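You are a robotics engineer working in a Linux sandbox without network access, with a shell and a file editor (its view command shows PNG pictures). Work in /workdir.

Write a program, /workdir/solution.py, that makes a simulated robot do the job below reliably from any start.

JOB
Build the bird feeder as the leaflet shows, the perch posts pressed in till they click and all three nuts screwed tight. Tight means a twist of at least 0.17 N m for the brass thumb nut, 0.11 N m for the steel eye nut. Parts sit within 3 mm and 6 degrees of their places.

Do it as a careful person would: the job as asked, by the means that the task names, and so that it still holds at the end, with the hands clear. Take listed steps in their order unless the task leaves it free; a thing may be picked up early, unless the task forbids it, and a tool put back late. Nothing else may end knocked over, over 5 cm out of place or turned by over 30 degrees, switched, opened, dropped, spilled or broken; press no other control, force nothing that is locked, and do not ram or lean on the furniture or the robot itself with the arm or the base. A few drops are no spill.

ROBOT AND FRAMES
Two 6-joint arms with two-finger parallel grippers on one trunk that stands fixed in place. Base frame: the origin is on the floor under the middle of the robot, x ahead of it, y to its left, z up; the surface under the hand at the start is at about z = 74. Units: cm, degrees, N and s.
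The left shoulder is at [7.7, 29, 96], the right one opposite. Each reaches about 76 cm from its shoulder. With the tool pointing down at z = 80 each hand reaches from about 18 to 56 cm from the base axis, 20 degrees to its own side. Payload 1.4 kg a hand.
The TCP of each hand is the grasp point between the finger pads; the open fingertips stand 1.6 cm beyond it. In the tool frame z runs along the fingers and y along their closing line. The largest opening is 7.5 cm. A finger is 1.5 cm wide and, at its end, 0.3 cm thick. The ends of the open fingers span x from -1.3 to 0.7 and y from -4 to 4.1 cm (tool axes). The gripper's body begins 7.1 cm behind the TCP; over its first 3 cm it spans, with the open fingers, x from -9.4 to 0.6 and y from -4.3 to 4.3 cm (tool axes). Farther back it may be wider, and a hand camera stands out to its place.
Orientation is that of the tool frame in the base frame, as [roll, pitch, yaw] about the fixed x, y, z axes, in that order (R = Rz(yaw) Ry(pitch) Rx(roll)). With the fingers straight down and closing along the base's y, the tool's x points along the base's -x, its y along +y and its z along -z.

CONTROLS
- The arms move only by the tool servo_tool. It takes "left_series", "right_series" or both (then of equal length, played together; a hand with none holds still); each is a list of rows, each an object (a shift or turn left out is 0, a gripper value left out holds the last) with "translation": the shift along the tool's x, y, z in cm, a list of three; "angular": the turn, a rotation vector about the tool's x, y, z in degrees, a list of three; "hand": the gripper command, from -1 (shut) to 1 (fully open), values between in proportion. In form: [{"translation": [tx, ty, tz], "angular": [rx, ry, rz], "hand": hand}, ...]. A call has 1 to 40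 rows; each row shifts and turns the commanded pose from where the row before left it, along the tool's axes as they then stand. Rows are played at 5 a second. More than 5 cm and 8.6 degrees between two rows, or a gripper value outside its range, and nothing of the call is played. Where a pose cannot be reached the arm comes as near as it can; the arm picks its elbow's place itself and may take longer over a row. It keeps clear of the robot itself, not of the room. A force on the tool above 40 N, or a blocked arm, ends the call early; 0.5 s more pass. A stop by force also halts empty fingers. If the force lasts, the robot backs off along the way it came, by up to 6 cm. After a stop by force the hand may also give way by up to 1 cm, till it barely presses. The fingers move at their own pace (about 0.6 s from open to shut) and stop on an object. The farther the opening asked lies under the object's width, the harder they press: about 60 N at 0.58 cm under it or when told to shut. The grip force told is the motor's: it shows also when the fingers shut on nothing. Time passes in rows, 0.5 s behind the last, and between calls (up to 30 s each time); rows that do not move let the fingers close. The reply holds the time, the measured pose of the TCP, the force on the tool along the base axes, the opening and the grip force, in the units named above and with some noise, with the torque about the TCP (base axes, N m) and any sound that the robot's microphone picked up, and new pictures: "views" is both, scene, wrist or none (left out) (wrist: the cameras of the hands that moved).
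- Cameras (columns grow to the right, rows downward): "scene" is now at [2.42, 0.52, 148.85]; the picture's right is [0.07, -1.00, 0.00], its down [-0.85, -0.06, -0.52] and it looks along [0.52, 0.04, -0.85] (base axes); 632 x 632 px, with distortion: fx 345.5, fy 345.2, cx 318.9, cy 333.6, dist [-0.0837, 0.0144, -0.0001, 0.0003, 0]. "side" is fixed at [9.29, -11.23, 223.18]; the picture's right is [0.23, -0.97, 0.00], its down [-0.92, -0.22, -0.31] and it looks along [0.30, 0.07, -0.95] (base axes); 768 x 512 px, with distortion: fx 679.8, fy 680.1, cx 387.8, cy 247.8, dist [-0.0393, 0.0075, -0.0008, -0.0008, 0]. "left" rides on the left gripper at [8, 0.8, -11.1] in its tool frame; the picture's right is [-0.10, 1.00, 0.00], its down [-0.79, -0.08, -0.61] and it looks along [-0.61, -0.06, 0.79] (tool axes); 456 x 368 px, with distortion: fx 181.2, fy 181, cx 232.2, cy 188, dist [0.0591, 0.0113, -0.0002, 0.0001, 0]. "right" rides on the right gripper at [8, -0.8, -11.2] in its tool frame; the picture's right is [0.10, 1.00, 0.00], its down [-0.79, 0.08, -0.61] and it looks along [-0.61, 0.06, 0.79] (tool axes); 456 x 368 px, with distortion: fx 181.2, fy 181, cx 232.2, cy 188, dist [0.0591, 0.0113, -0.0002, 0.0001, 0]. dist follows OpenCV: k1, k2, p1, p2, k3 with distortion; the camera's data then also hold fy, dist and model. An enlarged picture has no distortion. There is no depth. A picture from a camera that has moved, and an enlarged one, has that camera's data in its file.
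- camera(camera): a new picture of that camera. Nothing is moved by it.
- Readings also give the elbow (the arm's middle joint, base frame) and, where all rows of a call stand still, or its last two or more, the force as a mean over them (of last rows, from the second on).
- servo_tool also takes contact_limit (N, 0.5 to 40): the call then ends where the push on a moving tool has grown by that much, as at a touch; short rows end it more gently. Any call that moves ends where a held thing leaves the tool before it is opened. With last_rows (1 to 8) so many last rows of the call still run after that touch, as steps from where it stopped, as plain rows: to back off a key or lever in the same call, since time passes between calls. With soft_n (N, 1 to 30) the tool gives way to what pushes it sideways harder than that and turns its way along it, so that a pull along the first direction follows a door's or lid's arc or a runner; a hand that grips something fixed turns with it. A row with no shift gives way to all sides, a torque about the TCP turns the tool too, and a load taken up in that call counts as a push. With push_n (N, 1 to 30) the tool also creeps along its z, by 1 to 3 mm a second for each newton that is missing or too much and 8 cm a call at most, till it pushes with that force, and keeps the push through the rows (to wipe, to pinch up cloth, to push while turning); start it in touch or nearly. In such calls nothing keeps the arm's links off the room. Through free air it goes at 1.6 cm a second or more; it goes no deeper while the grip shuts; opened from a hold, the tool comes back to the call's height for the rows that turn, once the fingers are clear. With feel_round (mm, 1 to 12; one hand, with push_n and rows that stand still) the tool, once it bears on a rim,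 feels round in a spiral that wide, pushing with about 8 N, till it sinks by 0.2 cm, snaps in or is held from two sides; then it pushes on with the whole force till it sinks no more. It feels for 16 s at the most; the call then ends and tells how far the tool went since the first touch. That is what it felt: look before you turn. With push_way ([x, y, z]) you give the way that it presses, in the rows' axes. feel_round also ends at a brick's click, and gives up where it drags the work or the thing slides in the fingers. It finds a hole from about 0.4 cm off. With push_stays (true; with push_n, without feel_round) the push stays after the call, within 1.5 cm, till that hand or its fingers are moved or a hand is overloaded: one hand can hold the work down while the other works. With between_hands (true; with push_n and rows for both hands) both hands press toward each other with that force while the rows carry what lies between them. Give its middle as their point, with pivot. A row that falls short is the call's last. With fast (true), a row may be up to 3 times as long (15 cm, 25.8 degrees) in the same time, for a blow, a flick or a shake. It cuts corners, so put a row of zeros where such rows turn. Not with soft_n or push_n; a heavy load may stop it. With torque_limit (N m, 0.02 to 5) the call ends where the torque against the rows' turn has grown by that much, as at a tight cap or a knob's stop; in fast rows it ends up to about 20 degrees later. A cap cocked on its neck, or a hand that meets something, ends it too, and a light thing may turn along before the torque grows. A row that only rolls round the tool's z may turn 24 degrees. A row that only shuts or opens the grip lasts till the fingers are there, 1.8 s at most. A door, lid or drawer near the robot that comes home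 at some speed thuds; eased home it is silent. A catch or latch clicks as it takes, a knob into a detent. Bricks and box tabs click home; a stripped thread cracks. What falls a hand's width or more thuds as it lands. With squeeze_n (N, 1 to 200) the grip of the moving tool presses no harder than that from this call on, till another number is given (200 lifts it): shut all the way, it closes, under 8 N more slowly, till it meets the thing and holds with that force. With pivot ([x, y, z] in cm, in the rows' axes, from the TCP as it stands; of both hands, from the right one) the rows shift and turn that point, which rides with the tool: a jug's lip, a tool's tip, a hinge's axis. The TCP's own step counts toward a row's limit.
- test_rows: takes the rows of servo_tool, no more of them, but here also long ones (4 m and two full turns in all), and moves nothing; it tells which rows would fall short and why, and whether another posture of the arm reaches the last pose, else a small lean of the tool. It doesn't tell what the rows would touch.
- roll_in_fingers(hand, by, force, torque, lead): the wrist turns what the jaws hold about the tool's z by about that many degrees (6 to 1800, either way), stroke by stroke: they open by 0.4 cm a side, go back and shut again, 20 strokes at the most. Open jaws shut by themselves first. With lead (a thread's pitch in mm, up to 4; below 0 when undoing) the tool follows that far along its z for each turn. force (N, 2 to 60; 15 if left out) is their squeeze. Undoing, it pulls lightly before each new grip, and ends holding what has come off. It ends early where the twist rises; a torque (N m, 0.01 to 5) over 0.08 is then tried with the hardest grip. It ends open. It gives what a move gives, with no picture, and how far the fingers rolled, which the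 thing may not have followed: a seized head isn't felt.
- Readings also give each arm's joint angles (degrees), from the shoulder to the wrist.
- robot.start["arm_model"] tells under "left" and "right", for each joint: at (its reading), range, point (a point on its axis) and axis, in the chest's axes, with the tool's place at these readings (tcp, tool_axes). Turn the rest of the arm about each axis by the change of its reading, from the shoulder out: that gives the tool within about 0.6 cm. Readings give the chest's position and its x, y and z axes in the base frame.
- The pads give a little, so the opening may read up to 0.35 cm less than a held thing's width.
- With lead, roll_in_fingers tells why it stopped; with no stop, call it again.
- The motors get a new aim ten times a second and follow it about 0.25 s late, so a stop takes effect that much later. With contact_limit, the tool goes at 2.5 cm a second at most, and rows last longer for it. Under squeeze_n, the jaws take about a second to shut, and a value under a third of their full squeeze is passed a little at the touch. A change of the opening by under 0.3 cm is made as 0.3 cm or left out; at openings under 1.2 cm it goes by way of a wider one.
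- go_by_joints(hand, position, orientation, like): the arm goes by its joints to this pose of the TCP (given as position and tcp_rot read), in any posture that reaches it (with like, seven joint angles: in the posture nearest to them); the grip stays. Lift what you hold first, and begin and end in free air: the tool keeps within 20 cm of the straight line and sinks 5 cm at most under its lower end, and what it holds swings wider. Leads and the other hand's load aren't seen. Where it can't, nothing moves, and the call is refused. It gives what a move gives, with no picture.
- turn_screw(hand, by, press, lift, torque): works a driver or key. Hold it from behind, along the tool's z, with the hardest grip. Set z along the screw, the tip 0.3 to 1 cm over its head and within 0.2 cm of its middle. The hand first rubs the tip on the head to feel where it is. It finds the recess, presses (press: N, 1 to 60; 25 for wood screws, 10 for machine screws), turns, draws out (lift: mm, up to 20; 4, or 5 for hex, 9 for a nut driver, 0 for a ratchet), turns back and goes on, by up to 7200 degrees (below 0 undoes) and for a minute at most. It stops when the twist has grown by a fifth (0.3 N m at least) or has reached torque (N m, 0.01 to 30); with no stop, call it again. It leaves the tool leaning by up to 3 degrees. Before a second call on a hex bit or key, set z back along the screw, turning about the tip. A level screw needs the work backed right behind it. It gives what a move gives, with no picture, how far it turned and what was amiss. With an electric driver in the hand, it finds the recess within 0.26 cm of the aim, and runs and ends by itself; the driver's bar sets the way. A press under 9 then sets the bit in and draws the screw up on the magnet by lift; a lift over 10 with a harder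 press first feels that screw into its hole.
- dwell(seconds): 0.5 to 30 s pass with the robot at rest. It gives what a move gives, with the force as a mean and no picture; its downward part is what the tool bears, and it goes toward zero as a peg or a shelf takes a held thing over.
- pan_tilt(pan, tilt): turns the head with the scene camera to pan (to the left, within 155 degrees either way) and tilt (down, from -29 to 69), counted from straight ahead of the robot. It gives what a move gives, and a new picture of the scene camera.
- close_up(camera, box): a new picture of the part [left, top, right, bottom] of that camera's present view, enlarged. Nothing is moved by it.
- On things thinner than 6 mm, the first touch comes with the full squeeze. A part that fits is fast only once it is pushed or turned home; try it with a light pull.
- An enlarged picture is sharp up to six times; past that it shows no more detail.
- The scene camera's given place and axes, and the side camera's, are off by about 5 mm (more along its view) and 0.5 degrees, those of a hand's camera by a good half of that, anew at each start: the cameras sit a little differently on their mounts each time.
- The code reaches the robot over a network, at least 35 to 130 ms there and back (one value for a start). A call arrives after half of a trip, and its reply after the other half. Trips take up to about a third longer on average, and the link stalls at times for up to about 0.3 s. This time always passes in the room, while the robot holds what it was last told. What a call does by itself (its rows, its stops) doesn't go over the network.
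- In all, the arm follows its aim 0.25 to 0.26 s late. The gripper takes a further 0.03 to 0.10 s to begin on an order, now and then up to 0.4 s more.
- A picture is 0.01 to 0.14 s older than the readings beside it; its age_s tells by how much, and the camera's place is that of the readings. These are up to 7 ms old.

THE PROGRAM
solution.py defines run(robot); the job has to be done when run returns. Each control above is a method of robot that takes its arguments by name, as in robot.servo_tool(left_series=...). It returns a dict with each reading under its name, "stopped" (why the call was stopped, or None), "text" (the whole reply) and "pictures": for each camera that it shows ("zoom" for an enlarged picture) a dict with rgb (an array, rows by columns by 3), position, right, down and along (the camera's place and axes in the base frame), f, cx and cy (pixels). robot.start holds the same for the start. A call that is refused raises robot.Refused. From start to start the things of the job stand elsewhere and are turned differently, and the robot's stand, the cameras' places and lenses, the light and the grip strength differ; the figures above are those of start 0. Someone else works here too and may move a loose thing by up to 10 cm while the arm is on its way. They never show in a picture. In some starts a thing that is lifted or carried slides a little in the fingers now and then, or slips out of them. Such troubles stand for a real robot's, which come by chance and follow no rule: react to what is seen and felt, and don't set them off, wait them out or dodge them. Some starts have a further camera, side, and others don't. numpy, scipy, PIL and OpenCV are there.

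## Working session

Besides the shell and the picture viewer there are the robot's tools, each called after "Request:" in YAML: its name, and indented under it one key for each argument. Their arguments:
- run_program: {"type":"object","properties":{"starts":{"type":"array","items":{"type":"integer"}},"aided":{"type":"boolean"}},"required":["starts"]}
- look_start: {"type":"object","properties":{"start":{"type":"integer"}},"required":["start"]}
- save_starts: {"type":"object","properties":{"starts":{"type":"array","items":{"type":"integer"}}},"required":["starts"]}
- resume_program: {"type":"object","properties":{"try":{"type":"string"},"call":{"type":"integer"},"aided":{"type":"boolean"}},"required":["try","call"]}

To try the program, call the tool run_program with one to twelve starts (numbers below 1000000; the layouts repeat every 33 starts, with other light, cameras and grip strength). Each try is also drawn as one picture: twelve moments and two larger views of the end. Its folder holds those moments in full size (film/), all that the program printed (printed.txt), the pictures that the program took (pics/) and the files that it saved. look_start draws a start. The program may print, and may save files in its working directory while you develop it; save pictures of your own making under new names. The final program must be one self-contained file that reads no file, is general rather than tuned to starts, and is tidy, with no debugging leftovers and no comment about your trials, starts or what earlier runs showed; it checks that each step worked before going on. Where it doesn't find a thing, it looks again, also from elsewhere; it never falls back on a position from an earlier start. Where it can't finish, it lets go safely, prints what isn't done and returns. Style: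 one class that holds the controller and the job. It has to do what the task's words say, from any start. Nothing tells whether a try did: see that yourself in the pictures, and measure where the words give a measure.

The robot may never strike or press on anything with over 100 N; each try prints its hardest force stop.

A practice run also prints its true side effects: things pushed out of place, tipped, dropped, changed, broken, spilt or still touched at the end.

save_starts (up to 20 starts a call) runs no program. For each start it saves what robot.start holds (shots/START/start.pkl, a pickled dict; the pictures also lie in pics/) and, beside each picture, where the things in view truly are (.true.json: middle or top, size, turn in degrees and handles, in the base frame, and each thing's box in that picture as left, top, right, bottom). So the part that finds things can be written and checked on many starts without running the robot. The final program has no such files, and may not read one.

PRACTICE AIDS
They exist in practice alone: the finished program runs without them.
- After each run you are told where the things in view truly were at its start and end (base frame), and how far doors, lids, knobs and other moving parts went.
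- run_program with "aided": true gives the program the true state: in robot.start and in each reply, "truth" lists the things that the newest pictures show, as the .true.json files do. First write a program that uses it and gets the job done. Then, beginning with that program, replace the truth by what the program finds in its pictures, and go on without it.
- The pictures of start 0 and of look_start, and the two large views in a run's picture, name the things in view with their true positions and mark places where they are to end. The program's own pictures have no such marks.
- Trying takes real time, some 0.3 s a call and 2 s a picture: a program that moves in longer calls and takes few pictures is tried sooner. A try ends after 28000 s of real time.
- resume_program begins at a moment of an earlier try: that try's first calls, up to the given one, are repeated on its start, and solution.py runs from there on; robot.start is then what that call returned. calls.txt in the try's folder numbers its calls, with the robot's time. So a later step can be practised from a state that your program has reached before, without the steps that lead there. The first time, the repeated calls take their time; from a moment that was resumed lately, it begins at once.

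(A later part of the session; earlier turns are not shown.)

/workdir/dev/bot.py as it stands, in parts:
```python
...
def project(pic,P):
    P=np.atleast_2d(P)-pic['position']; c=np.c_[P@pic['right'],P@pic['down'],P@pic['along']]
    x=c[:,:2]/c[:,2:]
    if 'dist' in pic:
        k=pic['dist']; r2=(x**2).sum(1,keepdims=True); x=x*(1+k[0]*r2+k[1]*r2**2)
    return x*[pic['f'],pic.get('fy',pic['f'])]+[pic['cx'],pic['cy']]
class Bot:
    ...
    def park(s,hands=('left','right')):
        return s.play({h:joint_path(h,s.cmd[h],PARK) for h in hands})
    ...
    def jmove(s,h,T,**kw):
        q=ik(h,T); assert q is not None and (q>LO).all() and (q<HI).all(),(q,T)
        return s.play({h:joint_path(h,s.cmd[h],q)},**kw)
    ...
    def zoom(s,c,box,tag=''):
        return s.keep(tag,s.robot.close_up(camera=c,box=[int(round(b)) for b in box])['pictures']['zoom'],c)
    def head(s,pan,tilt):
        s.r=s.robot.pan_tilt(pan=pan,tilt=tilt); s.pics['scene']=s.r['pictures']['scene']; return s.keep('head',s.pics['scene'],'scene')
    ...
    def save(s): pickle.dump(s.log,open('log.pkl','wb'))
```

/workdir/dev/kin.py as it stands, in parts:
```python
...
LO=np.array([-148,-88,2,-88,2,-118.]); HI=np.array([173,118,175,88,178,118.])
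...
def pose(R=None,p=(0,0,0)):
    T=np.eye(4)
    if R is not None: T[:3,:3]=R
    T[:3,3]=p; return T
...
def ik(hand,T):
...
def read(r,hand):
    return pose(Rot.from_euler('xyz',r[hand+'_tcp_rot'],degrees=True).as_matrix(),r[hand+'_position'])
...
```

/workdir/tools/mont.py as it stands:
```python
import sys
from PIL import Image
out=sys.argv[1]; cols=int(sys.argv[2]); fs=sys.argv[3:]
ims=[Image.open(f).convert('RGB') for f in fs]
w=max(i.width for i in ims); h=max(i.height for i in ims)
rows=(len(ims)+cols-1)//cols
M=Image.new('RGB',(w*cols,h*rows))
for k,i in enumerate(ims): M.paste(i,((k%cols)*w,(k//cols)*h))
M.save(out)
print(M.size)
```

Request:
run_program:
  starts: [0,1,2,3,4,5,6,7,8,9]
  aided: true

```text
start 0: the program ran to its end; ended at 5 s after 8 calls; force stops 0; side effects: none; picture: runs/005_start0/film.png
truly, at the start (base frame, cm): feeder floor middle [53.6, 11.2, 82.5], turned 88.0 degrees; seed wedge middle [36.9, 13.7, 75.8], turned -75.0 degrees; steel seed pan middle [33.6, -0.6, 74.9], turned -66.0 degrees; blue water cup middle [46.2, -30.6, 75.5], turned 170.0 degrees; perch rail middle [38.7, 38.8, 74.5], turned -90.0 degrees; hopper end middle [56.6, -11.3, 80.8], turned -87.0 degrees; clear hopper pane middle [54.3, -22.0, 78.4], turned -87.0 degrees; steel seed pan middle [33.9, -17.5, 74.9], turned -84.0 degrees; blue water cup middle [42.0, -38.8, 75.5], turned -26.0 degrees; perch rail middle [43.1, 40.3, 74.5], turned -90.0 degrees; hopper end middle [57.6, -32.4, 80.8], turned 93.0 degrees; clear hopper pane middle [59.9, -21.7, 78.4], turned -87.0 degrees; green feeder roof middle [69.1, 41.5, 76.7], turned -179.0 degrees; hanger bar middle [33.7, 34.0, 74.8], turned -99.0 degrees; green perch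 post middle [42.5, -8.4, 76.7], turned -77.0 degrees; green perch post middle [67.5, 3.2, 74.8], turned -71.0 degrees
truly, at the end (base frame, cm): feeder floor middle [53.6, 11.2, 82.5], turned 88.0 degrees; seed wedge middle [36.9, 13.7, 75.8], turned -75.0 degrees; steel seed pan middle [33.6, -0.6, 74.9], turned -66.0 degrees; blue water cup middle [46.2, -30.6, 75.5], turned 170.0 degrees; perch rail middle [38.7, 38.8, 74.5], turned -90.0 degrees; hopper end middle [56.6, -11.3, 80.8], turned -87.0 degrees; clear hopper pane middle [54.3, -22.0, 78.4], turned -87.0 degrees; steel seed pan middle [33.9, -17.5, 74.9], turned -84.0 degrees; blue water cup middle [42.0, -38.8, 75.5], turned -26.0 degrees; perch rail middle [43.1, 40.3, 74.5], turned -90.0 degrees; hopper end middle [57.6, -32.4, 80.8], turned 93.0 degrees; clear hopper pane middle [59.9, -21.7, 78.4], turned -87.0 degrees; green feeder roof middle [69.1, 41.5, 76.7], turned -179.0 degrees; hanger bar middle [33.7, 34.0, 74.8], turned -99.0 degrees; green perch post middle [42.5, -8.4, 76.7], turned -77.0 degrees; green perch post middle [67.5, 3.2, 74.8], turned -71.0 degrees
 3.5 [4.53, 45.11, 101.48] [179.9, 10.1, -84.9] F [0.2, 1.8, 1.1] T [0.01, 0.0, 0.02] w 7.5 0.1 cmd [  4.68  45.13 101.5 ]
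 3.5 [4.56, -45.32, 101.65] [-179.8, 10.2, 85.0] F [-0.9, -0.4, 0.1] T [0.0, 0.0, -0.03] w 7.5 0.1 cmd [  4.68 -45.13 101.5 ]
wall 315.1285195350647 330.4890022277832

start 1: the program ran to its end; ended at 5 s after 8 calls; force stops 0; side effects: none; picture: runs/005_start1/film.png
truly, at the start (base frame, cm): feeder floor middle [37.6, 0.6, 82.5], turned -91.0 degrees; seed wedge middle [17.8, 12.9, 75.8], turned -93.0 degrees; steel seed pan middle [22.5, -10.3, 74.9], turned -100.0 degrees; blue water cup middle [30.8, -48.1, 75.5], turned 59.0 degrees; perch rail middle [29.7, 31.5, 74.5], turned -92.0 degrees; hopper end middle [47.1, -22.7, 80.8], turned -89.0 degrees; clear hopper pane middle [44.4, -33.3, 78.4], turned -89.0 degrees; steel seed pan middle [24.1, -24.0, 74.9], turned -71.0 degrees; blue water cup middle [27.8, -39.6, 75.5], turned 51.0 degrees; perch rail middle [38.3, 34.6, 74.5], turned -98.0 degrees; hopper end middle [47.4, -43.9, 80.8], turned 91.0 degrees; clear hopper pane middle [50.0, -33.3, 78.4], turned -89.0 degrees; green feeder roof middle [60.7, 27.7, 76.7], turned 68.0 degrees; hanger bar middle [24.1, 23.0, 74.8], turned -96.0 degrees; green perch post middle [56.0, -6.4, 74.8], turned 33.0 degrees; green perch post middle [19.1, -47.4, 74.8], turned 57.0 degrees
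truly, at the end (base frame, cm): feeder floor middle [37.6, 0.6, 82.5], turned -91.0 degrees; seed wedge middle [17.8, 12.9, 75.8], turned -93.0 degrees; steel seed pan middle [22.5, -10.3, 74.9], turned -100.0 degrees; blue water cup middle [30.8, -48.1, 75.5], turned 59.0 degrees; perch rail middle [29.7, 31.5, 74.5], turned -92.0 degrees; hopper end middle [47.1, -22.7, 80.8], turned -89.0 degrees; clear hopper pane middle [44.4, -33.3, 78.4], turned -89.0 degrees; steel seed pan middle [24.1, -24.0, 74.9], turned -71.0 degrees; blue water cup middle [27.8, -39.6, 75.5], turned 51.0 degrees; perch rail middle [38.3, 34.6, 74.5], turned -98.0 degrees; hopper end middle [47.4, -43.9, 80.8], turned 91.0 degrees; clear hopper pane middle [50.0, -33.3, 78.4], turned -89.0 degrees; green feeder roof middle [60.7, 27.7, 76.7], turned 68.0 degrees; hanger bar middle [24.1, 23.0, 74.8], turned -96.0 degrees; green perch post middle [56.0, -6.4, 74.8], turned 33.0 degrees; green perch post middle [19.1, -47.4, 74.8], turned 57.0 degrees
 3.4 [4.67, 45.22, 101.66] [-179.9, 10.1, -84.9] F [0.7, -1.5, -0.5] T [0.03, 0.02, 0.02] w 7.5 0.1 cmd [  4.68  45.13 101.5 ]
 3.4 [4.71, -45.21, 101.49] [179.9, 10.2, 85.1] F [-0.6, -1.3, 0.0] T [0.0, 0.01, 0.02] w 7.5 0.1 cmd [  4.68 -45.13 101.5 ]
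wall 315.73085856437683 330.79465317726135

start 2: the program ran to its end; ended at 6 s after 8 calls; force stops 0; side effects: none; picture: runs/005_start2/film.png
truly, at the start (base frame, cm): feeder floor middle [42.8, 15.1, 82.5], turned -82.0 degrees; seed wedge middle [25.2, 23.4, 75.8], turned -68.0 degrees; steel seed pan middle [26.8, 8.8, 74.9], turned 94.0 degrees; blue water cup middle [38.7, -34.7, 75.5], turned -85.0 degrees; perch rail middle [34.7, 44.1, 74.5], turned -89.0 degrees; hopper end middle [52.7, -8.2, 80.8], turned -90.0 degrees; clear hopper pane middle [49.9, -18.8, 78.4], turned -90.0 degrees; steel seed pan middle [24.4, -11.7, 74.9], turned -92.0 degrees; blue water cup middle [28.8, -26.3, 75.5], turned -38.0 degrees; perch rail middle [40.0, 46.7, 74.5], turned -90.0 degrees; hopper end middle [52.7, -29.4, 80.8], turned 90.0 degrees; clear hopper pane middle [55.5, -18.8, 78.4], turned -90.0 degrees; green feeder roof middle [57.0, 47.6, 76.7], turned -174.0 degrees; hanger bar middle [27.7, 46.5, 74.8], turned -88.0 degrees; green perch post middle [60.3, -1.6, 74.8], turned -97.0 degrees; green perch post middle [35.9, -20.9, 74.8], turned 27.0 degrees
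truly, at the end (base frame, cm): feeder floor middle [42.8, 15.1, 82.5], turned -82.0 degrees; seed wedge middle [25.2, 23.4, 75.8], turned -68.0 degrees; steel seed pan middle [26.8, 8.8, 74.9], turned 94.0 degrees; blue water cup middle [38.7, -34.7, 75.5], turned -85.0 degrees; perch rail middle [34.7, 44.1, 74.5], turned -89.0 degrees; hopper end middle [52.7, -8.2, 80.8], turned -90.0 degrees; clear hopper pane middle [49.9, -18.8, 78.4], turned -90.0 degrees; steel seed pan middle [24.4, -11.7, 74.9], turned -92.0 degrees; blue water cup middle [28.8, -26.3, 75.5], turned -38.0 degrees; perch rail middle [40.0, 46.7, 74.5], turned -90.0 degrees; hopper end middle [52.7, -29.4, 80.8], turned 90.0 degrees; clear hopper pane middle [55.5, -18.8, 78.4], turned -90.0 degrees; green feeder roof middle [57.0, 47.6, 76.7], turned -174.0 degrees; hanger bar middle [27.7, 46.5, 74.8], turned -88.0 degrees; green perch post middle [60.3, -1.6, 74.8], turned -97.0 degrees; green perch post middle [35.9, -20.9, 74.8], turned 27.0 degrees
 3.6 [4.8, 45.16, 101.5] [179.9, 10.0, -84.9] F [-0.2, -0.2, -0.4] T [0.0, 0.01, -0.01] w 7.49 0.1 cmd [  4.68  45.13 101.5 ]
 3.6 [4.71, -45.1, 101.46] [-179.9, 10.0, 84.9] F [0.0, 0.2, 0.1] T [-0.01, 0.0, -0.01] w 7.49 0.1 cmd [  4.68 -45.13 101.5 ]
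wall 355.33730602264404 368.55065965652466

start 3: the program ran to its end; ended at 5 s after 8 calls; force stops 0; side effects: none; picture: runs/005_start3/film.png
truly, at the start (base frame, cm): feeder floor middle [38.0, -2.0, 82.5], turned -90.0 degrees; seed wedge middle [22.9, 6.6, 75.8], turned -92.0 degrees; steel seed pan middle [20.8, -8.9, 74.9], turned -94.0 degrees; blue water cup middle [33.8, -44.0, 75.5], turned 1.0 degrees; perch rail middle [31.6, 34.5, 74.5], turned -90.0 degrees; hopper end middle [47.7, -23.2, 80.8], turned -90.0 degrees; clear hopper pane middle [44.9, -33.8, 78.4], turned -90.0 degrees; steel seed pan middle [20.4, -22.9, 74.9], turned -81.0 degrees; blue water cup middle [21.2, -36.3, 75.5], turned 123.0 degrees; perch rail middle [19.9, 28.1, 74.5], turned 89.0 degrees; hopper end middle [47.7, -44.4, 80.8], turned 90.0 degrees; clear hopper pane middle [50.5, -33.8, 78.4], turned -90.0 degrees; green feeder roof middle [44.7, 28.3, 76.7], turned -110.0 degrees; hanger bar middle [24.3, 32.7, 74.8], turned -94.0 degrees; green perch post middle [54.8, -12.0, 74.8], turned -178.0 degrees; green perch post middle [68.3, -26.3, 74.8], turned -52.0 degrees
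truly, at the end (base frame, cm): feeder floor middle [38.0, -2.0, 82.5], turned -90.0 degrees; seed wedge middle [22.9, 6.6, 75.8], turned -92.0 degrees; steel seed pan middle [20.8, -8.9, 74.9], turned -94.0 degrees; blue water cup middle [33.8, -44.0, 75.5], turned 1.0 degrees; perch rail middle [31.6, 34.5, 74.5], turned -90.0 degrees; hopper end middle [47.7, -23.2, 80.8], turned -90.0 degrees; clear hopper pane middle [44.9, -33.8, 78.4], turned -90.0 degrees; steel seed pan middle [20.4, -22.9, 74.9], turned -81.0 degrees; blue water cup middle [21.2, -36.3, 75.5], turned 123.0 degrees; perch rail middle [19.9, 28.1, 74.5], turned 89.0 degrees; hopper end middle [47.7, -44.4, 80.8], turned 90.0 degrees; clear hopper pane middle [50.5, -33.8, 78.4], turned -90.0 degrees; green feeder roof middle [44.7, 28.3, 76.7], turned -110.0 degrees; hanger bar middle [24.3, 32.7, 74.8], turned -94.0 degrees; green perch post middle [54.8, -12.0, 74.8], turned -178.0 degrees; green perch post middle [68.3, -26.3, 74.8], turned -52.0 degrees
 3.6 [4.63, 45.19, 101.51] [179.7, 9.9, -84.9] F [0.8, 1.4, 1.3] T [0.03, 0.01, 0.02] w 7.51 0.0 cmd [  4.68  45.13 101.5 ]
 3.6 [4.8, -45.19, 101.53] [-179.8, 10.2, 85.1] F [0.1, 0.2, 0.9] T [0.02, 0.01, 0.04] w 7.51 0.1 cmd [  4.68 -45.13 101.5 ]
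wall 356.0297100543976 368.3838646411896

start 4: the program ran to its end; ended at 6 s after 8 calls; force stops 0; side effects: none; picture: runs/005_start4/film.png
truly, at the start (base frame, cm): feeder floor middle [48.5, 5.5, 82.5], turned -90.0 degrees; seed wedge middle [32.7, 12.3, 75.8], turned -112.0 degrees; steel seed pan middle [33.1, -6.2, 74.9], turned -102.0 degrees; blue water cup middle [42.5, -37.5, 75.5], turned 143.0 degrees; perch rail middle [38.4, 35.1, 74.5], turned -82.0 degrees; hopper end middle [56.9, -15.9, 80.8], turned -88.0 degrees; clear hopper pane middle [54.4, -26.6, 78.4], turned -88.0 degrees; steel seed pan middle [33.8, -21.1, 74.9], turned -87.0 degrees; blue water cup middle [32.8, -32.0, 75.5], turned -36.0 degrees; perch rail middle [45.4, 33.7, 74.5], turned -91.0 degrees; hopper end middle [57.6, -37.1, 80.8], turned 92.0 degrees; clear hopper pane middle [60.0, -26.4, 78.4], turned -88.0 degrees; green feeder roof middle [60.0, 38.3, 76.7], turned 94.0 degrees; hanger bar middle [31.7, 35.4, 74.8], turned -87.0 degrees; green perch post middle [66.2, 5.4, 74.8], turned -134.0 degrees; green perch post middle [35.9, -41.9, 74.8], turned 98.0 degrees
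truly, at the end (base frame, cm): feeder floor middle [48.5, 5.5, 82.5], turned -90.0 degrees; seed wedge middle [32.7, 12.3, 75.8], turned -112.0 degrees; steel seed pan middle [33.1, -6.2, 74.9], turned -102.0 degrees; blue water cup middle [42.5, -37.5, 75.5], turned 143.0 degrees; perch rail middle [38.4, 35.1, 74.5], turned -82.0 degrees; hopper end middle [56.9, -15.9, 80.8], turned -88.0 degrees; clear hopper pane middle [54.4, -26.6, 78.4], turned -88.0 degrees; steel seed pan middle [33.8, -21.1, 74.9], turned -87.0 degrees; blue water cup middle [32.8, -32.0, 75.5], turned -36.0 degrees; perch rail middle [45.4, 33.7, 74.5], turned -91.0 degrees; hopper end middle [57.6, -37.1, 80.8], turned 92.0 degrees; clear hopper pane middle [60.0, -26.4, 78.4], turned -88.0 degrees; green feeder roof middle [60.0, 38.3, 76.7], turned 94.0 degrees; hanger bar middle [31.7, 35.4, 74.8], turned -87.0 degrees; green perch post middle [66.2, 5.4, 74.8], turned -134.0 degrees; green perch post middle [35.9, -41.9, 74.8], turned 98.0 degrees
 3.5 [4.65, 45.18, 101.5] [-179.8, 10.2, -84.9] F [0.4, -0.4, -0.9] T [0.02, 0.0, -0.03] w 7.51 0.1 cmd [  4.68  45.13 101.5 ]
 3.5 [4.75, -45.26, 101.4] [-179.9, 10.2, 85.2] F [-0.3, -0.6, 0.8] T [-0.03, 0.04, 0.04] w 7.51 0.1 cmd [  4.68 -45.13 101.5 ]
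wall 317.63248467445374 333.78860569000244

start 5: the program ran to its end; ended at 5 s after 8 calls; force stops 0; side effects: none; picture: runs/005_start5/film.png
truly, at the start (base frame, cm): feeder floor middle [47.5, 5.5, 82.5], turned -94.0 degrees; seed wedge middle [32.3, 11.3, 75.8], turned -92.0 degrees; steel seed pan middle [31.8, -4.8, 74.9], turned -78.0 degrees; blue water cup middle [34.6, -15.7, 75.5], turned -123.0 degrees; perch rail middle [39.1, 35.9, 74.5], turned -86.0 degrees; hopper end middle [57.7, -18.2, 80.8], turned -90.0 degrees; clear hopper pane middle [54.9, -28.8, 78.4], turned -90.0 degrees; steel seed pan middle [40.1, -46.6, 74.9], turned -176.0 degrees; blue water cup middle [33.5, -25.7, 75.5], turned -39.0 degrees; perch rail middle [48.1, 39.1, 74.5], turned -86.0 degrees; hopper end middle [57.7, -39.4, 80.8], turned 90.0 degrees; clear hopper pane middle [60.5, -28.8, 78.4], turned -90.0 degrees; green feeder roof middle [59.9, 44.0, 76.7], turned 85.0 degrees; hanger bar middle [32.0, 29.9, 74.8], turned -83.0 degrees; green perch post middle [41.0, -26.3, 74.8], turned -9.0 degrees; green perch post middle [67.3, -11.3, 74.8], turned -8.0 degrees
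truly, at the end (base frame, cm): feeder floor middle [47.5, 5.5, 82.5], turned -94.0 degrees; seed wedge middle [32.3, 11.3, 75.8], turned -92.0 degrees; steel seed pan middle [31.8, -4.8, 74.9], turned -78.0 degrees; blue water cup middle [34.6, -15.7, 75.5], turned -123.0 degrees; perch rail middle [39.1, 35.9, 74.5], turned -86.0 degrees; hopper end middle [57.7, -18.2, 80.8], turned -90.0 degrees; clear hopper pane middle [54.9, -28.8, 78.4], turned -90.0 degrees; steel seed pan middle [40.1, -46.6, 74.9], turned -176.0 degrees; blue water cup middle [33.5, -25.7, 75.5], turned -39.0 degrees; perch rail middle [48.1, 39.1, 74.5], turned -86.0 degrees; hopper end middle [57.7, -39.4, 80.8], turned 90.0 degrees; clear hopper pane middle [60.5, -28.8, 78.4], turned -90.0 degrees; green feeder roof middle [59.9, 44.0, 76.7], turned 85.0 degrees; hanger bar middle [32.0, 29.9, 74.8], turned -83.0 degrees; green perch post middle [41.0, -26.3, 74.8], turned -9.0 degrees; green perch post middle [67.3, -11.3, 74.8], turned -8.0 degrees
 3.4 [4.63, 45.27, 101.55] [180.0, 10.0, -84.8] F [0.5, 0.0, 0.3] T [0.01, -0.02, 0.03] w 7.5 0.2 cmd [  4.68  45.13 101.5 ]
 3.4 [4.66, -45.19, 101.53] [-179.9, 10.1, 85.0] F [-1.8, -0.7, -0.1] T [-0.03, 0.01, -0.04] w 7.5 0.1 cmd [  4.68 -45.13 101.5 ]
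wall 354.64535331726074 366.95510029792786

start 6: the program ran to its end; ended at 5 s after 8 calls; force stops 0; side effects: none; picture: runs/005_start6/film.png
truly, at the start (base frame, cm): feeder floor middle [53.0, 3.0, 82.5], turned -90.0 degrees; seed wedge middle [38.7, 15.2, 75.8], turned -76.0 degrees; steel seed pan middle [37.1, -5.8, 74.9], turned -90.0 degrees; blue water cup middle [37.2, -42.9, 75.5], turned 157.0 degrees; perch rail middle [43.7, 34.8, 74.5], turned 88.0 degrees; hopper end middle [64.8, -18.3, 80.8], turned -88.0 degrees; clear hopper pane middle [62.4, -29.0, 78.4], turned -88.0 degrees; steel seed pan middle [34.5, -23.1, 74.9], turned -92.0 degrees; blue water cup middle [44.4, -31.3, 75.5], turned 157.0 degrees; perch rail middle [54.8, 31.9, 74.5], turned -83.0 degrees; hopper end middle [65.6, -39.5, 80.8], turned 92.0 degrees; clear hopper pane middle [68.0, -28.8, 78.4], turned -88.0 degrees; green feeder roof middle [71.7, 40.8, 76.7], turned -20.0 degrees; hanger bar middle [36.6, 41.5, 74.8], turned 100.0 degrees; green perch post middle [45.1, -16.5, 74.8], turned 32.0 degrees; green perch post middle [56.0, -49.1, 74.8], turned 111.0 degrees
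truly, at the end (base frame, cm): feeder floor middle [53.0, 3.0, 82.5], turned -90.0 degrees; seed wedge middle [38.7, 15.2, 75.8], turned -76.0 degrees; steel seed pan middle [37.1, -5.8, 74.9], turned -90.0 degrees; blue water cup middle [37.2, -42.9, 75.5], turned 157.0 degrees; perch rail middle [43.7, 34.8, 74.5], turned 88.0 degrees; hopper end middle [64.8, -18.3, 80.8], turned -88.0 degrees; clear hopper pane middle [62.4, -29.0, 78.4], turned -88.0 degrees; steel seed pan middle [34.5, -23.1, 74.9], turned -92.0 degrees; blue water cup middle [44.4, -31.3, 75.5], turned 157.0 degrees; perch rail middle [54.8, 31.9, 74.5], turned -83.0 degrees; hopper end middle [65.6, -39.5, 80.8], turned 92.0 degrees; clear hopper pane middle [68.0, -28.8, 78.4], turned -88.0 degrees; green feeder roof middle [71.7, 40.8, 76.7], turned -20.0 degrees; hanger bar middle [36.6, 41.5, 74.8], turned 100.0 degrees; green perch post middle [45.1, -16.5, 74.8], turned 32.0 degrees; green perch post middle [56.0, -49.1, 74.8], turned 111.0 degrees
 3.2 [4.64, 45.17, 101.45] [179.9, 10.1, -84.8] F [-0.6, 1.2, 0.3] T [-0.03, 0.01, 0.0] w 7.51 0.1 cmd [  4.68  45.13 101.5 ]
 3.2 [4.67, -45.18, 101.43] [-179.9, 10.1, 85.4] F [0.6, -0.2, -0.7] T [0.0, -0.03, -0.01] w 7.51 0.0 cmd [  4.68 -45.13 101.5 ]
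wall 387.7562880516052 397.88583278656006

start 7: the program ran to its end; ended at 5 s after 8 calls; force stops 0; side effects: none; picture: runs/005_start7/film.png
truly, at the start (base frame, cm): feeder floor middle [37.4, 5.7, 82.5], turned -92.0 degrees; seed wedge middle [20.6, 12.2, 75.8], turned 81.0 degrees; steel seed pan middle [21.5, -1.7, 74.9], turned -97.0 degrees; blue water cup middle [19.8, -38.2, 75.5], turned 131.0 degrees; perch rail middle [29.6, 39.7, 74.5], turned -89.0 degrees; hopper end middle [47.4, -16.9, 80.8], turned -89.0 degrees; clear hopper pane middle [44.8, -27.6, 78.4], turned -89.0 degrees; steel seed pan middle [29.7, -21.6, 74.9], turned -77.0 degrees; blue water cup middle [28.0, -37.2, 75.5], turned -80.0 degrees; perch rail middle [33.8, 37.4, 74.5], turned -87.0 degrees; hopper end middle [47.8, -38.1, 80.8], turned 91.0 degrees; clear hopper pane middle [50.4, -27.5, 78.4], turned -89.0 degrees; green feeder roof middle [51.9, 38.2, 76.7], turned 167.0 degrees; hanger bar middle [19.9, 34.7, 74.8], turned -80.0 degrees; green perch post middle [50.3, 4.7, 74.8], turned -137.0 degrees; green perch post middle [57.5, -46.3, 74.8], turned 18.0 degrees
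truly, at the end (base frame, cm): feeder floor middle [37.4, 5.7, 82.5], turned -92.0 degrees; seed wedge middle [20.6, 12.2, 75.8], turned 81.0 degrees; steel seed pan middle [21.5, -1.7, 74.9], turned -97.0 degrees; blue water cup middle [19.8, -38.2, 75.5], turned 131.0 degrees; perch rail middle [29.6, 39.7, 74.5], turned -89.0 degrees; hopper end middle [47.4, -16.9, 80.8], turned -89.0 degrees; clear hopper pane middle [44.8, -27.6, 78.4], turned -89.0 degrees; steel seed pan middle [29.7, -21.6, 74.9], turned -77.0 degrees; blue water cup middle [28.0, -37.2, 75.5], turned -80.0 degrees; perch rail middle [33.8, 37.4, 74.5], turned -87.0 degrees; hopper end middle [47.8, -38.1, 80.8], turned 91.0 degrees; clear hopper pane middle [50.4, -27.5, 78.4], turned -89.0 degrees; green feeder roof middle [51.9, 38.2, 76.7], turned 167.0 degrees; hanger bar middle [19.9, 34.7, 74.8], turned -80.0 degrees; green perch post middle [50.3, 4.7, 74.8], turned -137.0 degrees; green perch post middle [57.5, -46.3, 74.8], turned 18.0 degrees
 3.2 [4.69, 45.21, 101.45] [180.0, 10.3, -85.3] F [-0.5, 0.2, 1.2] T [0.01, 0.0, 0.03] w 7.5 0.1 cmd [  4.68  45.13 101.5 ]
 3.2 [4.76, -45.21, 101.52] [-179.9, 10.4, 85.1] F [-0.4, 0.1, 0.8] T [-0.03, 0.01, 0.03] w 7.5 0.1 cmd [  4.68 -45.13 101.5 ]
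wall 316.47955656051636 330.7758688926697

start 8: the program ran to its end; ended at 5 s after 8 calls; force stops 0; side effects: none; picture: runs/005_start8/film.png
truly, at the start (base frame, cm): feeder floor middle [42.5, 3.3, 82.5], turned -92.0 degrees; seed wedge middle [28.0, 10.3, 75.8], turned -86.0 degrees; steel seed pan middle [28.4, -21.2, 74.9], turned -83.0 degrees; blue water cup middle [62.6, -37.9, 75.5], turned -53.0 degrees; perch rail middle [33.9, 35.2, 74.5], turned -88.0 degrees; hopper end middle [51.8, -17.8, 80.8], turned -91.0 degrees; clear hopper pane middle [48.9, -28.4, 78.4], turned -91.0 degrees; steel seed pan middle [47.9, -48.7, 74.9], turned -139.0 degrees; blue water cup middle [35.8, -30.5, 75.5], turned 6.0 degrees; perch rail middle [38.7, 34.5, 74.5], turned -90.0 degrees; hopper end middle [51.5, -39.0, 80.8], turned 89.0 degrees; clear hopper pane middle [54.5, -28.5, 78.4], turned -91.0 degrees; green feeder roof middle [53.0, 30.3, 76.7], turned -171.0 degrees; hanger bar middle [26.4, 31.6, 74.8], turned -103.0 degrees; green perch post middle [29.8, -36.0, 74.8], turned 13.0 degrees; green perch post middle [28.0, -1.5, 74.8], turned 91.0 degrees
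truly, at the end (base frame, cm): feeder floor middle [42.5, 3.3, 82.5], turned -92.0 degrees; seed wedge middle [28.0, 10.3, 75.8], turned -86.0 degrees; steel seed pan middle [28.4, -21.2, 74.9], turned -83.0 degrees; blue water cup middle [62.6, -37.9, 75.5], turned -53.0 degrees; perch rail middle [33.9, 35.2, 74.5], turned -88.0 degrees; hopper end middle [51.8, -17.8, 80.8], turned -91.0 degrees; clear hopper pane middle [48.9, -28.4, 78.4], turned -91.0 degrees; steel seed pan middle [47.9, -48.7, 74.9], turned -139.0 degrees; blue water cup middle [35.8, -30.5, 75.5], turned 6.0 degrees; perch rail middle [38.7, 34.5, 74.5], turned -90.0 degrees; hopper end middle [51.5, -39.0, 80.8], turned 89.0 degrees; clear hopper pane middle [54.5, -28.5, 78.4], turned -91.0 degrees; green feeder roof middle [53.0, 30.3, 76.7], turned -171.0 degrees; hanger bar middle [26.4, 31.6, 74.8], turned -103.0 degrees; green perch post middle [29.8, -36.0, 74.8], turned 13.0 degrees; green perch post middle [28.0, -1.5, 74.8], turned 91.0 degrees
 3.2 [4.6, 45.23, 101.41] [-179.9, 10.1, -84.8] F [0.1, 0.8, 1.5] T [-0.03, 0.0, 0.02] w 7.5 0.0 cmd [  4.68  45.13 101.5 ]
 3.2 [4.6, -45.13, 101.44] [-180.0, 10.3, 85.3] F [-0.4, -1.2, 0.7] T [-0.01, 0.0, -0.01] w 7.5 0.0 cmd [  4.68 -45.13 101.5 ]
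wall 353.3481345176697 364.25431728363037

start 9: the program ran to its end; ended at 5 s after 8 calls; force stops 0; side effects: none; picture: runs/005_start9/film.png
truly, at the start (base frame, cm): feeder floor middle [48.6, 10.4, 82.5], turned -89.0 degrees; seed wedge middle [32.8, 15.2, 75.8], turned 101.0 degrees; steel seed pan middle [32.0, -1.6, 74.9], turned 97.0 degrees; blue water cup middle [31.6, -27.4, 75.5], turned -45.0 degrees; perch rail middle [29.0, 41.9, 74.5], turned 86.0 degrees; hopper end middle [56.4, -10.8, 80.8], turned -89.0 degrees; clear hopper pane middle [53.8, -21.4, 78.4], turned -89.0 degrees; steel seed pan middle [30.1, -15.3, 74.9], turned -91.0 degrees; blue water cup middle [35.7, -43.1, 75.5], turned -118.0 degrees; perch rail middle [46.2, 40.1, 74.5], turned -81.0 degrees; hopper end middle [56.9, -32.0, 80.8], turned 91.0 degrees; clear hopper pane middle [59.4, -21.3, 78.4], turned -89.0 degrees; green feeder roof middle [64.4, 45.0, 76.7], turned -4.0 degrees; hanger bar middle [34.5, 47.4, 74.8], turned -95.0 degrees; green perch post middle [66.0, -8.4, 74.8], turned 177.0 degrees; green perch post middle [36.6, -18.3, 74.8], turned 65.0 degrees
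truly, at the end (base frame, cm): feeder floor middle [48.6, 10.4, 82.5], turned -89.0 degrees; seed wedge middle [32.8, 15.2, 75.8], turned 101.0 degrees; steel seed pan middle [32.0, -1.6, 74.9], turned 97.0 degrees; blue water cup middle [31.6, -27.4, 75.5], turned -45.0 degrees; perch rail middle [29.0, 41.9, 74.5], turned 86.0 degrees; hopper end middle [56.4, -10.8, 80.8], turned -89.0 degrees; clear hopper pane middle [53.8, -21.4, 78.4], turned -89.0 degrees; steel seed pan middle [30.1, -15.3, 74.9], turned -91.0 degrees; blue water cup middle [35.7, -43.1, 75.5], turned -118.0 degrees; perch rail middle [46.2, 40.1, 74.5], turned -81.0 degrees; hopper end middle [56.9, -32.0, 80.8], turned 91.0 degrees; clear hopper pane middle [59.4, -21.3, 78.4], turned -89.0 degrees; green feeder roof middle [64.4, 45.0, 76.7], turned -4.0 degrees; hanger bar middle [34.5, 47.4, 74.8], turned -95.0 degrees; green perch post middle [66.0, -8.4, 74.8], turned 177.0 degrees; green perch post middle [36.6, -18.3, 74.8], turned 65.0 degrees
 3.4 [4.75, 45.12, 101.57] [-179.8, 10.1, -85.0] F [-0.3, 1.3, 1.0] T [-0.03, 0.0, -0.04] w 7.51 0.1 cmd [  4.68  45.13 101.5 ]
 3.4 [4.84, -45.2, 101.45] [180.0, 9.9, 84.8] F [-0.7, -0.8, 0.8] T [0.01, 0.01, 0.0] w 7.51 0.0 cmd [  4.68 -45.13 101.5 ]
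wall 388.0667631626129 399.10705065727234
```

```bash
cd /workdir; grep -h wall runs/*/printed.txt | grep '^wall'; cat runs/005*/printed.txt; ls runs
```

```text
wall 315.1285195350647 330.4890022277832
wall 315.73085856437683 330.79465317726135
wall 355.33730602264404 368.55065965652466
wall 356.0297100543976 368.3838646411896
wall 317.63248467445374 333.78860569000244
wall 354.64535331726074 366.95510029792786
wall 387.7562880516052 397.88583278656006
wall 316.47955656051636 330.7758688926697
wall 353.3481345176697 364.25431728363037
wall 388.0667631626129 399.10705065727234
 3.5 [4.53, 45.11, 101.48] [179.9, 10.1, -84.9] F [0.2, 1.8, 1.1] T [0.01, 0.0, 0.02] w 7.5 0.1 cmd [  4.68  45.13 101.5 ]
 3.5 [4.56, -45.32, 101.65] [-179.8, 10.2, 85.0] F [-0.9, -0.4, 0.1] T [0.0, 0.0, -0.03] w 7.5 0.1 cmd [  4.68 -45.13 101.5 ]
wall 315.1285195350647 330.4890022277832
 3.4 [4.67, 45.22, 101.66] [-179.9, 10.1, -84.9] F [0.7, -1.5, -0.5] T [0.03, 0.02, 0.02] w 7.5 0.1 cmd [  4.68  45.13 101.5 ]
 3.4 [4.71, -45.21, 101.49] [179.9, 10.2, 85.1] F [-0.6, -1.3, 0.0] T [0.0, 0.01, 0.02] w 7.5 0.1 cmd [  4.68 -45.13 101.5 ]
wall 315.73085856437683 330.79465317726135
 3.6 [4.8, 45.16, 101.5] [179.9, 10.0, -84.9] F [-0.2, -0.2, -0.4] T [0.0, 0.01, -0.01] w 7.49 0.1 cmd [  4.68  45.13 101.5 ]
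 3.6 [4.71, -45.1, 101.46] [-179.9, 10.0, 84.9] F [0.0, 0.2, 0.1] T [-0.01, 0.0, -0.01] w 7.49 0.1 cmd [  4.68 -45.13 101.5 ]
wall 355.33730602264404 368.55065965652466
 3.6 [4.63, 45.19, 101.51] [179.7, 9.9, -84.9] F [0.8, 1.4, 1.3] T [0.03, 0.01, 0.02] w 7.51 0.0 cmd [  4.68  45.13 101.5 ]
 3.6 [4.8, -45.19, 101.53] [-179.8, 10.2, 85.1] F [0.1, 0.2, 0.9] T [0.02, 0.01, 0.04] w 7.51 0.1 cmd [  4.68 -45.13 101.5 ]
wall 356.0297100543976 368.3838646411896
 3.5 [4.65, 45.18, 101.5] [-179.8, 10.2, -84.9] F [0.4, -0.4, -0.9] T [0.02, 0.0, -0.03] w 7.51 0.1 cmd [  4.68  45.13 101.5 ]
 3.5 [4.75, -45.26, 101.4] [-179.9, 10.2, 85.2] F [-0.3, -0.6, 0.8] T [-0.03, 0.04, 0.04] w 7.51 0.1 cmd [  4.68 -45.13 101.5 ]
wall 317.63248467445374 333.78860569000244
 3.4 [4.63, 45.27, 101.55] [180.0, 10.0, -84.8] F [0.5, 0.0, 0.3] T [0.01, -0.02, 0.03] w 7.5 0.2 cmd [  4.68  45.13 101.5 ]
 3.4 [4.66, -45.19, 101.53] [-179.9, 10.1, 85.0] F [-1.8, -0.7, -0.1] T [-0.03, 0.01, -0.04] w 7.5 0.1 cmd [  4.68 -45.13 101.5 ]
wall 354.64535331726074 366.95510029792786
 3.2 [4.64, 45.17, 101.45] [179.9, 10.1, -84.8] F [-0.6, 1.2, 0.3] T [-0.03, 0.01, 0.0] w 7.51 0.1 cmd [  4.68  45.13 101.5 ]
 3.2 [4.67, -45.18, 101.43] [-179.9, 10.1, 85.4] F [0.6, -0.2, -0.7] T [0.0, -0.03, -0.01] w 7.51 0.0 cmd [  4.68 -45.13 101.5 ]
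wall 387.7562880516052 397.88583278656006
 3.2 [4.69, 45.21, 101.45] [180.0, 10.3, -85.3] F [-0.5, 0.2, 1.2] T [0.01, 0.0, 0.03] w 7.5 0.1 cmd [  4.68  45.13 101.5 ]
 3.2 [4.76, -45.21, 101.52] [-179.9, 10.4, 85.1] F [-0.4, 0.1, 0.8] T [-0.03, 0.01, 0.03] w 7.5 0.1 cmd [  4.68 -45.13 101.5 ]
wall 316.47955656051636 330.7758688926697
 3.2 [4.6, 45.23, 101.41] [-179.9, 10.1, -84.8] F [0.1, 0.8, 1.5] T [-0.03, 0.0, 0.02] w 7.5 0.0 cmd [  4.68  45.13 101.5 ]
 3.2 [4.6, -45.13, 101.44] [-180.0, 10.3, 85.3] F [-0.4, -1.2, 0.7] T [-0.01, 0.0, -0.01] w 7.5 0.0 cmd [  4.68 -45.13 101.5 ]
wall 353.3481345176697 364.25431728363037
 3.4 [4.75, 45.12, 101.57] [-179.8, 10.1, -85.0] F [-0.3, 1.3, 1.0] T [-0.03, 0.0, -0.04] w 7.51 0.1 cmd [  4.68  45.13 101.5 ]
 3.4 [4.84, -45.2, 101.45] [180.0, 9.9, 84.8] F [-0.7, -0.8, 0.8] T [0.01, 0.01, 0.0] w 7.51 0.0 cmd [  4.68 -45.13 101.5 ]
wall 388.0667631626129 399.10705065727234
002_start0
003_start0
004_start0
005_start0
005_start1
005_start2
005_start3
005_start4
005_start5
005_start6
005_start7
005_start8
005_start9
```

```bash
cd /workdir
P=runs/005_start; python3 tools/mont.py tmp/a.png 3 ${P}1/pics/002_scene.png ${P}3/pics/002_scene.png ${P}7/pics/002_scene.png ${P}2/pics/002_scene.png ${P}6/pics/002_scene.png ${P}8/pics/002_scene.png
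```

```text
(1896, 1264)
```

View /workdir/tmp/a.png

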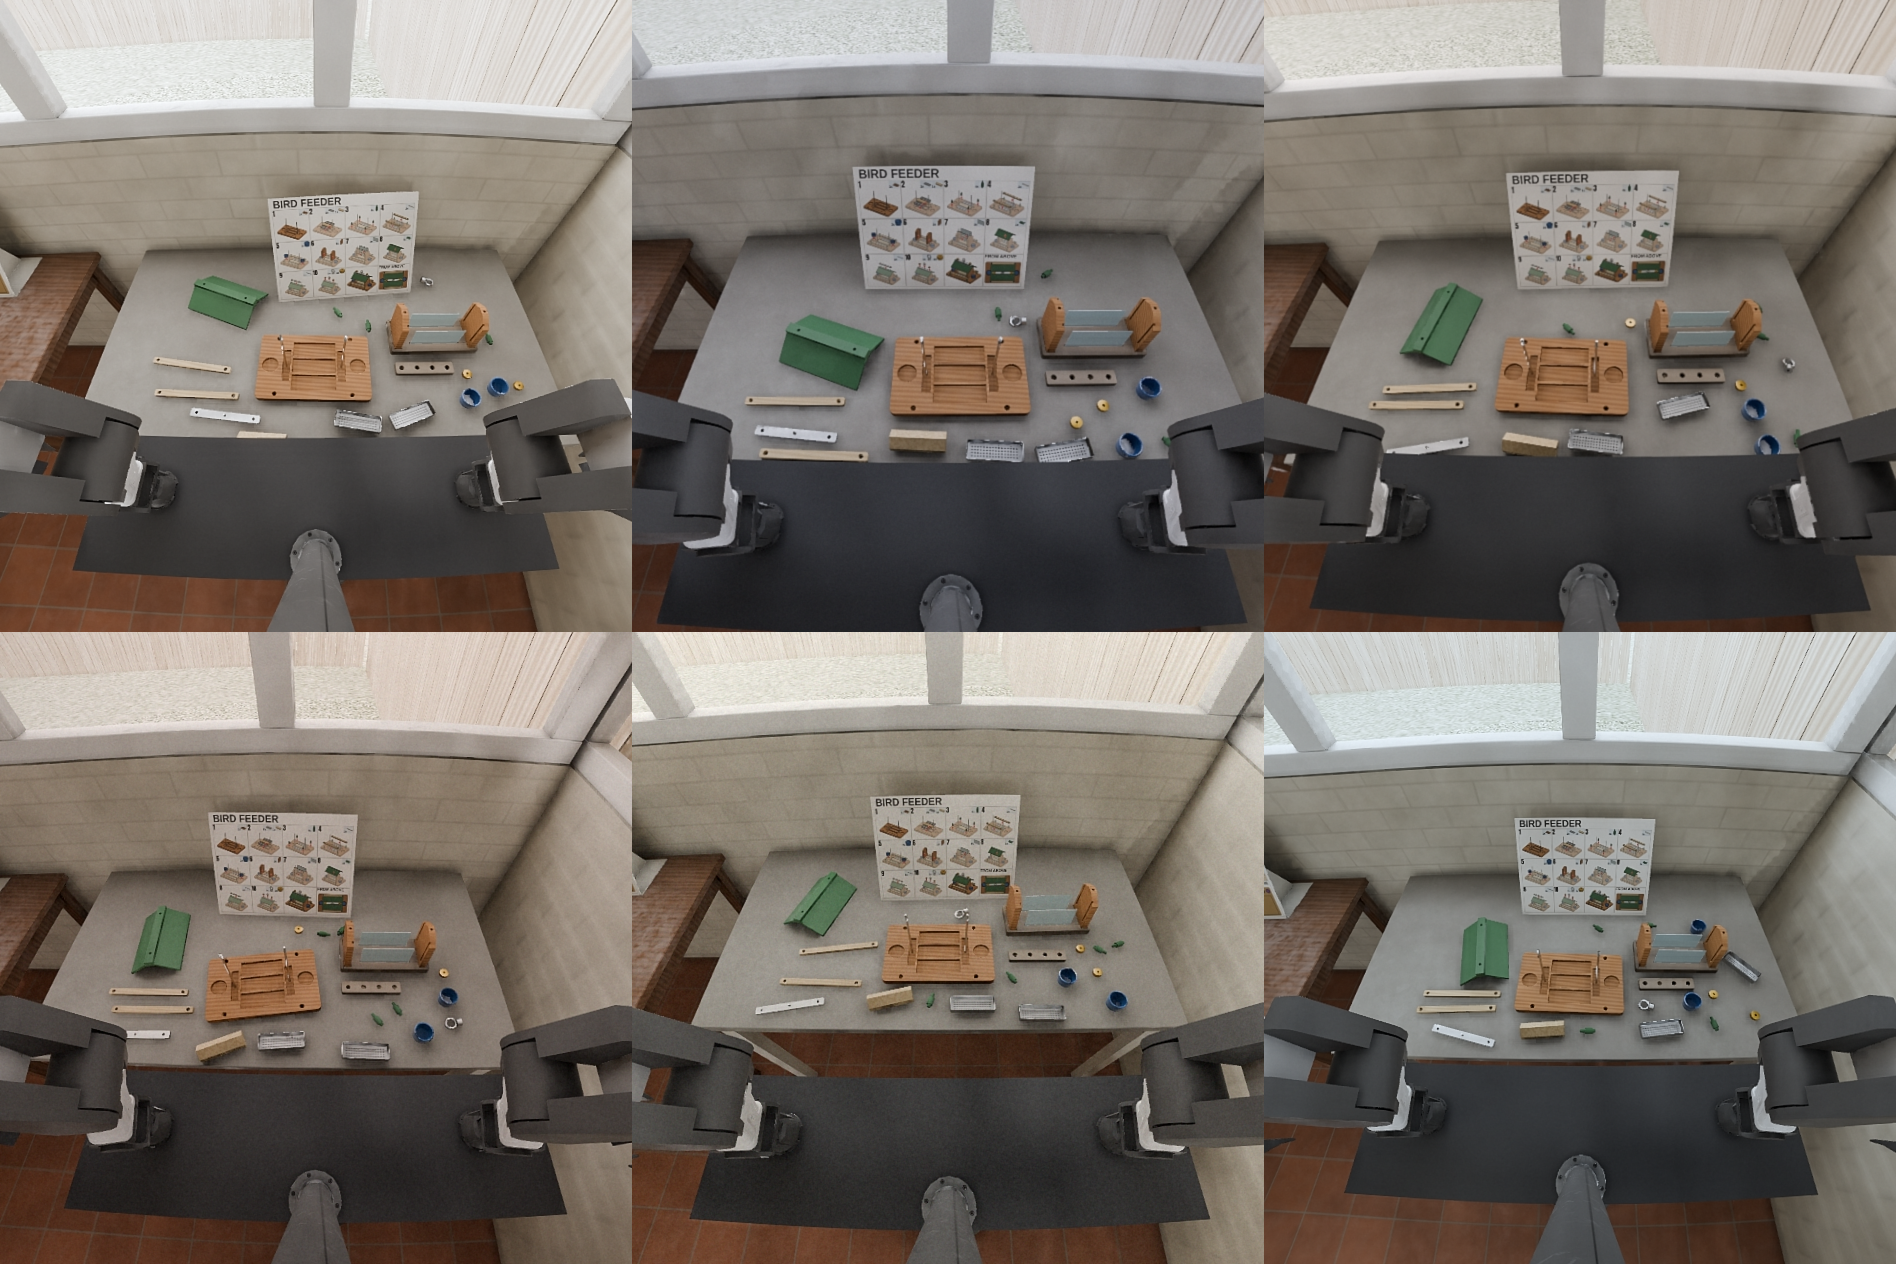

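```bash
cd /workdir; cat > solution.py <<'E'
import sys; sys.path.insert(0,'/workdir/dev')
from bot import *
def run(robot):
    b=Bot(robot); b.park(['right'])
    p=b.head(0,45); C=p['position']
    def shot(T,tag):
        b.jmove('left',T); 
        c=T@[-1,0,-9,1]; uv=project(p,c[:3])[0]; s=p['f']*17/np.linalg.norm(c[:3]-C)
        b.zoom('scene',[uv[0]-s,uv[1]-s,uv[0]+s,uv[1]+s],tag)
    c0=np.array([38,5,108.]); v=c0-C; v/=np.linalg.norm(v)
    zt=np.cross(v,[0,0,1]); zt/=np.linalg.norm(zt)   # to the right
    for tag,x in (('alongx',v),('along-x',-v),('alongy',np.cross(v,zt)),('along-y',-np.cross(v,zt))):
        R=np.c_[x,np.cross(zt,x),zt]; T=pose(R,c0+zt*9); q=ik('left',T); print(tag,q)
        if q is None or (q<LO).any() or (q>HI).any(): continue
        b.r=robot.servo_tool(left_series=[{'hand':1}]); shot(T,tag)
        b.r=robot.servo_tool(left_series=[{'hand':-0.6}]); shot(T,tag+'shut')
    b.save()
E
```

```text
(no output)
```

Request:
run_program:
  starts: [0]

```text
start 0: the program ran to its end; ended at 19 s after 14 calls; force stops 0; side effects: none; picture: runs/006_start0/film.png
truly, at the start (base frame, cm): feeder floor middle [53.6, 11.2, 82.5], turned 88.0 degrees; seed wedge middle [36.9, 13.7, 75.8], turned -75.0 degrees; steel seed pan middle [33.6, -0.6, 74.9], turned -66.0 degrees; blue water cup middle [46.2, -30.6, 75.5], turned 170.0 degrees; perch rail middle [38.7, 38.8, 74.5], turned -90.0 degrees; hopper end middle [56.6, -11.3, 80.8], turned -87.0 degrees; clear hopper pane middle [54.3, -22.0, 78.4], turned -87.0 degrees; steel seed pan middle [33.9, -17.5, 74.9], turned -84.0 degrees; blue water cup middle [42.0, -38.8, 75.5], turned -26.0 degrees; perch rail middle [43.1, 40.3, 74.5], turned -90.0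 degrees; hopper end middle [57.6, -32.4, 80.8], turned 93.0 degrees; clear hopper pane middle [59.9, -21.7, 78.4], turned -87.0 degrees; green feeder roof middle [69.1, 41.5, 76.7], turned -179.0 degrees; hanger bar middle [33.7, 34.0, 74.8], turned -99.0 degrees; green perch post middle [42.5, -8.4, 76.7], turned -77.0 degrees; green perch post middle [67.5, 3.2, 74.8], turned -71.0 degrees
truly, at the end (base frame, cm): feeder floor middle [53.6, 11.2, 82.5], turned 88.0 degrees; seed wedge middle [36.9, 13.7, 75.8], turned -75.0 degrees; steel seed pan middle [33.6, -0.6, 74.9], turned -66.0 degrees; blue water cup middle [46.2, -30.6, 75.5], turned 170.0 degrees; perch rail middle [38.7, 38.8, 74.5], turned -90.0 degrees; hopper end middle [56.6, -11.3, 80.8], turned -87.0 degrees; clear hopper pane middle [54.3, -22.0, 78.4], turned -87.0 degrees; steel seed pan middle [33.9, -17.5, 74.9], turned -84.0 degrees; blue water cup middle [42.0, -38.8, 75.5], turned -26.0 degrees; perch rail middle [43.1, 40.3, 74.5], turned -90.0 degrees; hopper end middle [57.6, -32.4, 80.8], turned 93.0 degrees; clear hopper pane middle [59.9, -21.7, 78.4], turned -87.0 degrees; green feeder roof middle [69.1, 41.5, 76.7], turned -179.0 degrees; hanger bar middle [33.7, 34.0, 74.8], turned -99.0 degrees; green perch post middle [42.5, -8.4, 76.7], turned -77.0 degrees; green perch post middle [67.5, 3.2, 74.8], turned -71.0 degrees
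alongx [ 32.36868243   2.65728498 126.86181774 -39.51910272  40.68153835
 -39.03735544]
along-x [ 26.88312047  19.92782192 123.87875111 -53.80657303  35.19597639
 140.96264456]
alongy [ 26.32610612  13.35801718 116.05791484 -39.41593202  34.63896203
  50.96264456]
along-y [  33.10183209   10.04478094  135.35672495  -55.4015059    41.41468801
 -129.03735544]
```

```bash
cd /workdir; cat > tmp/t.py <<'E'
import sys,pickle; sys.path.insert(0,'dev')
from bot import *
L=pickle.load(open('runs/006_start0/log.pkl','rb'))
out=[]
for e in L[1:]:
    T=read(e['r'],'left'); p=e['pic']; im=p['rgb'].copy()
    im=(255*(im/255.)**0.6).astype(np.uint8)
    ax=1 if 'alongx' in e['tag'] else 0
    off=np.array([-3.,0,0]) if ax==1 else np.zeros(3)
    def P(a,z):
        v=off.copy(); v[ax]=a; v[2]=z; return tuple(project(p,T[:3,:3]@v+T[:3,3])[0].round().astype(int))
    for a in range(-10,13,2):
        for z in range(-24,4,2): cv2.circle(im,P(a,z),2 if a and z else 3,(255,0,0) if a and z else (0,255,0),-1)
    out.append(im)
cv2.imwrite('tmp/a.png',np.vstack([np.hstack(out[:2]),np.hstack(out[2:])])[...,::-1])
E
python3 tmp/t.py
```

```text
(no output)
```

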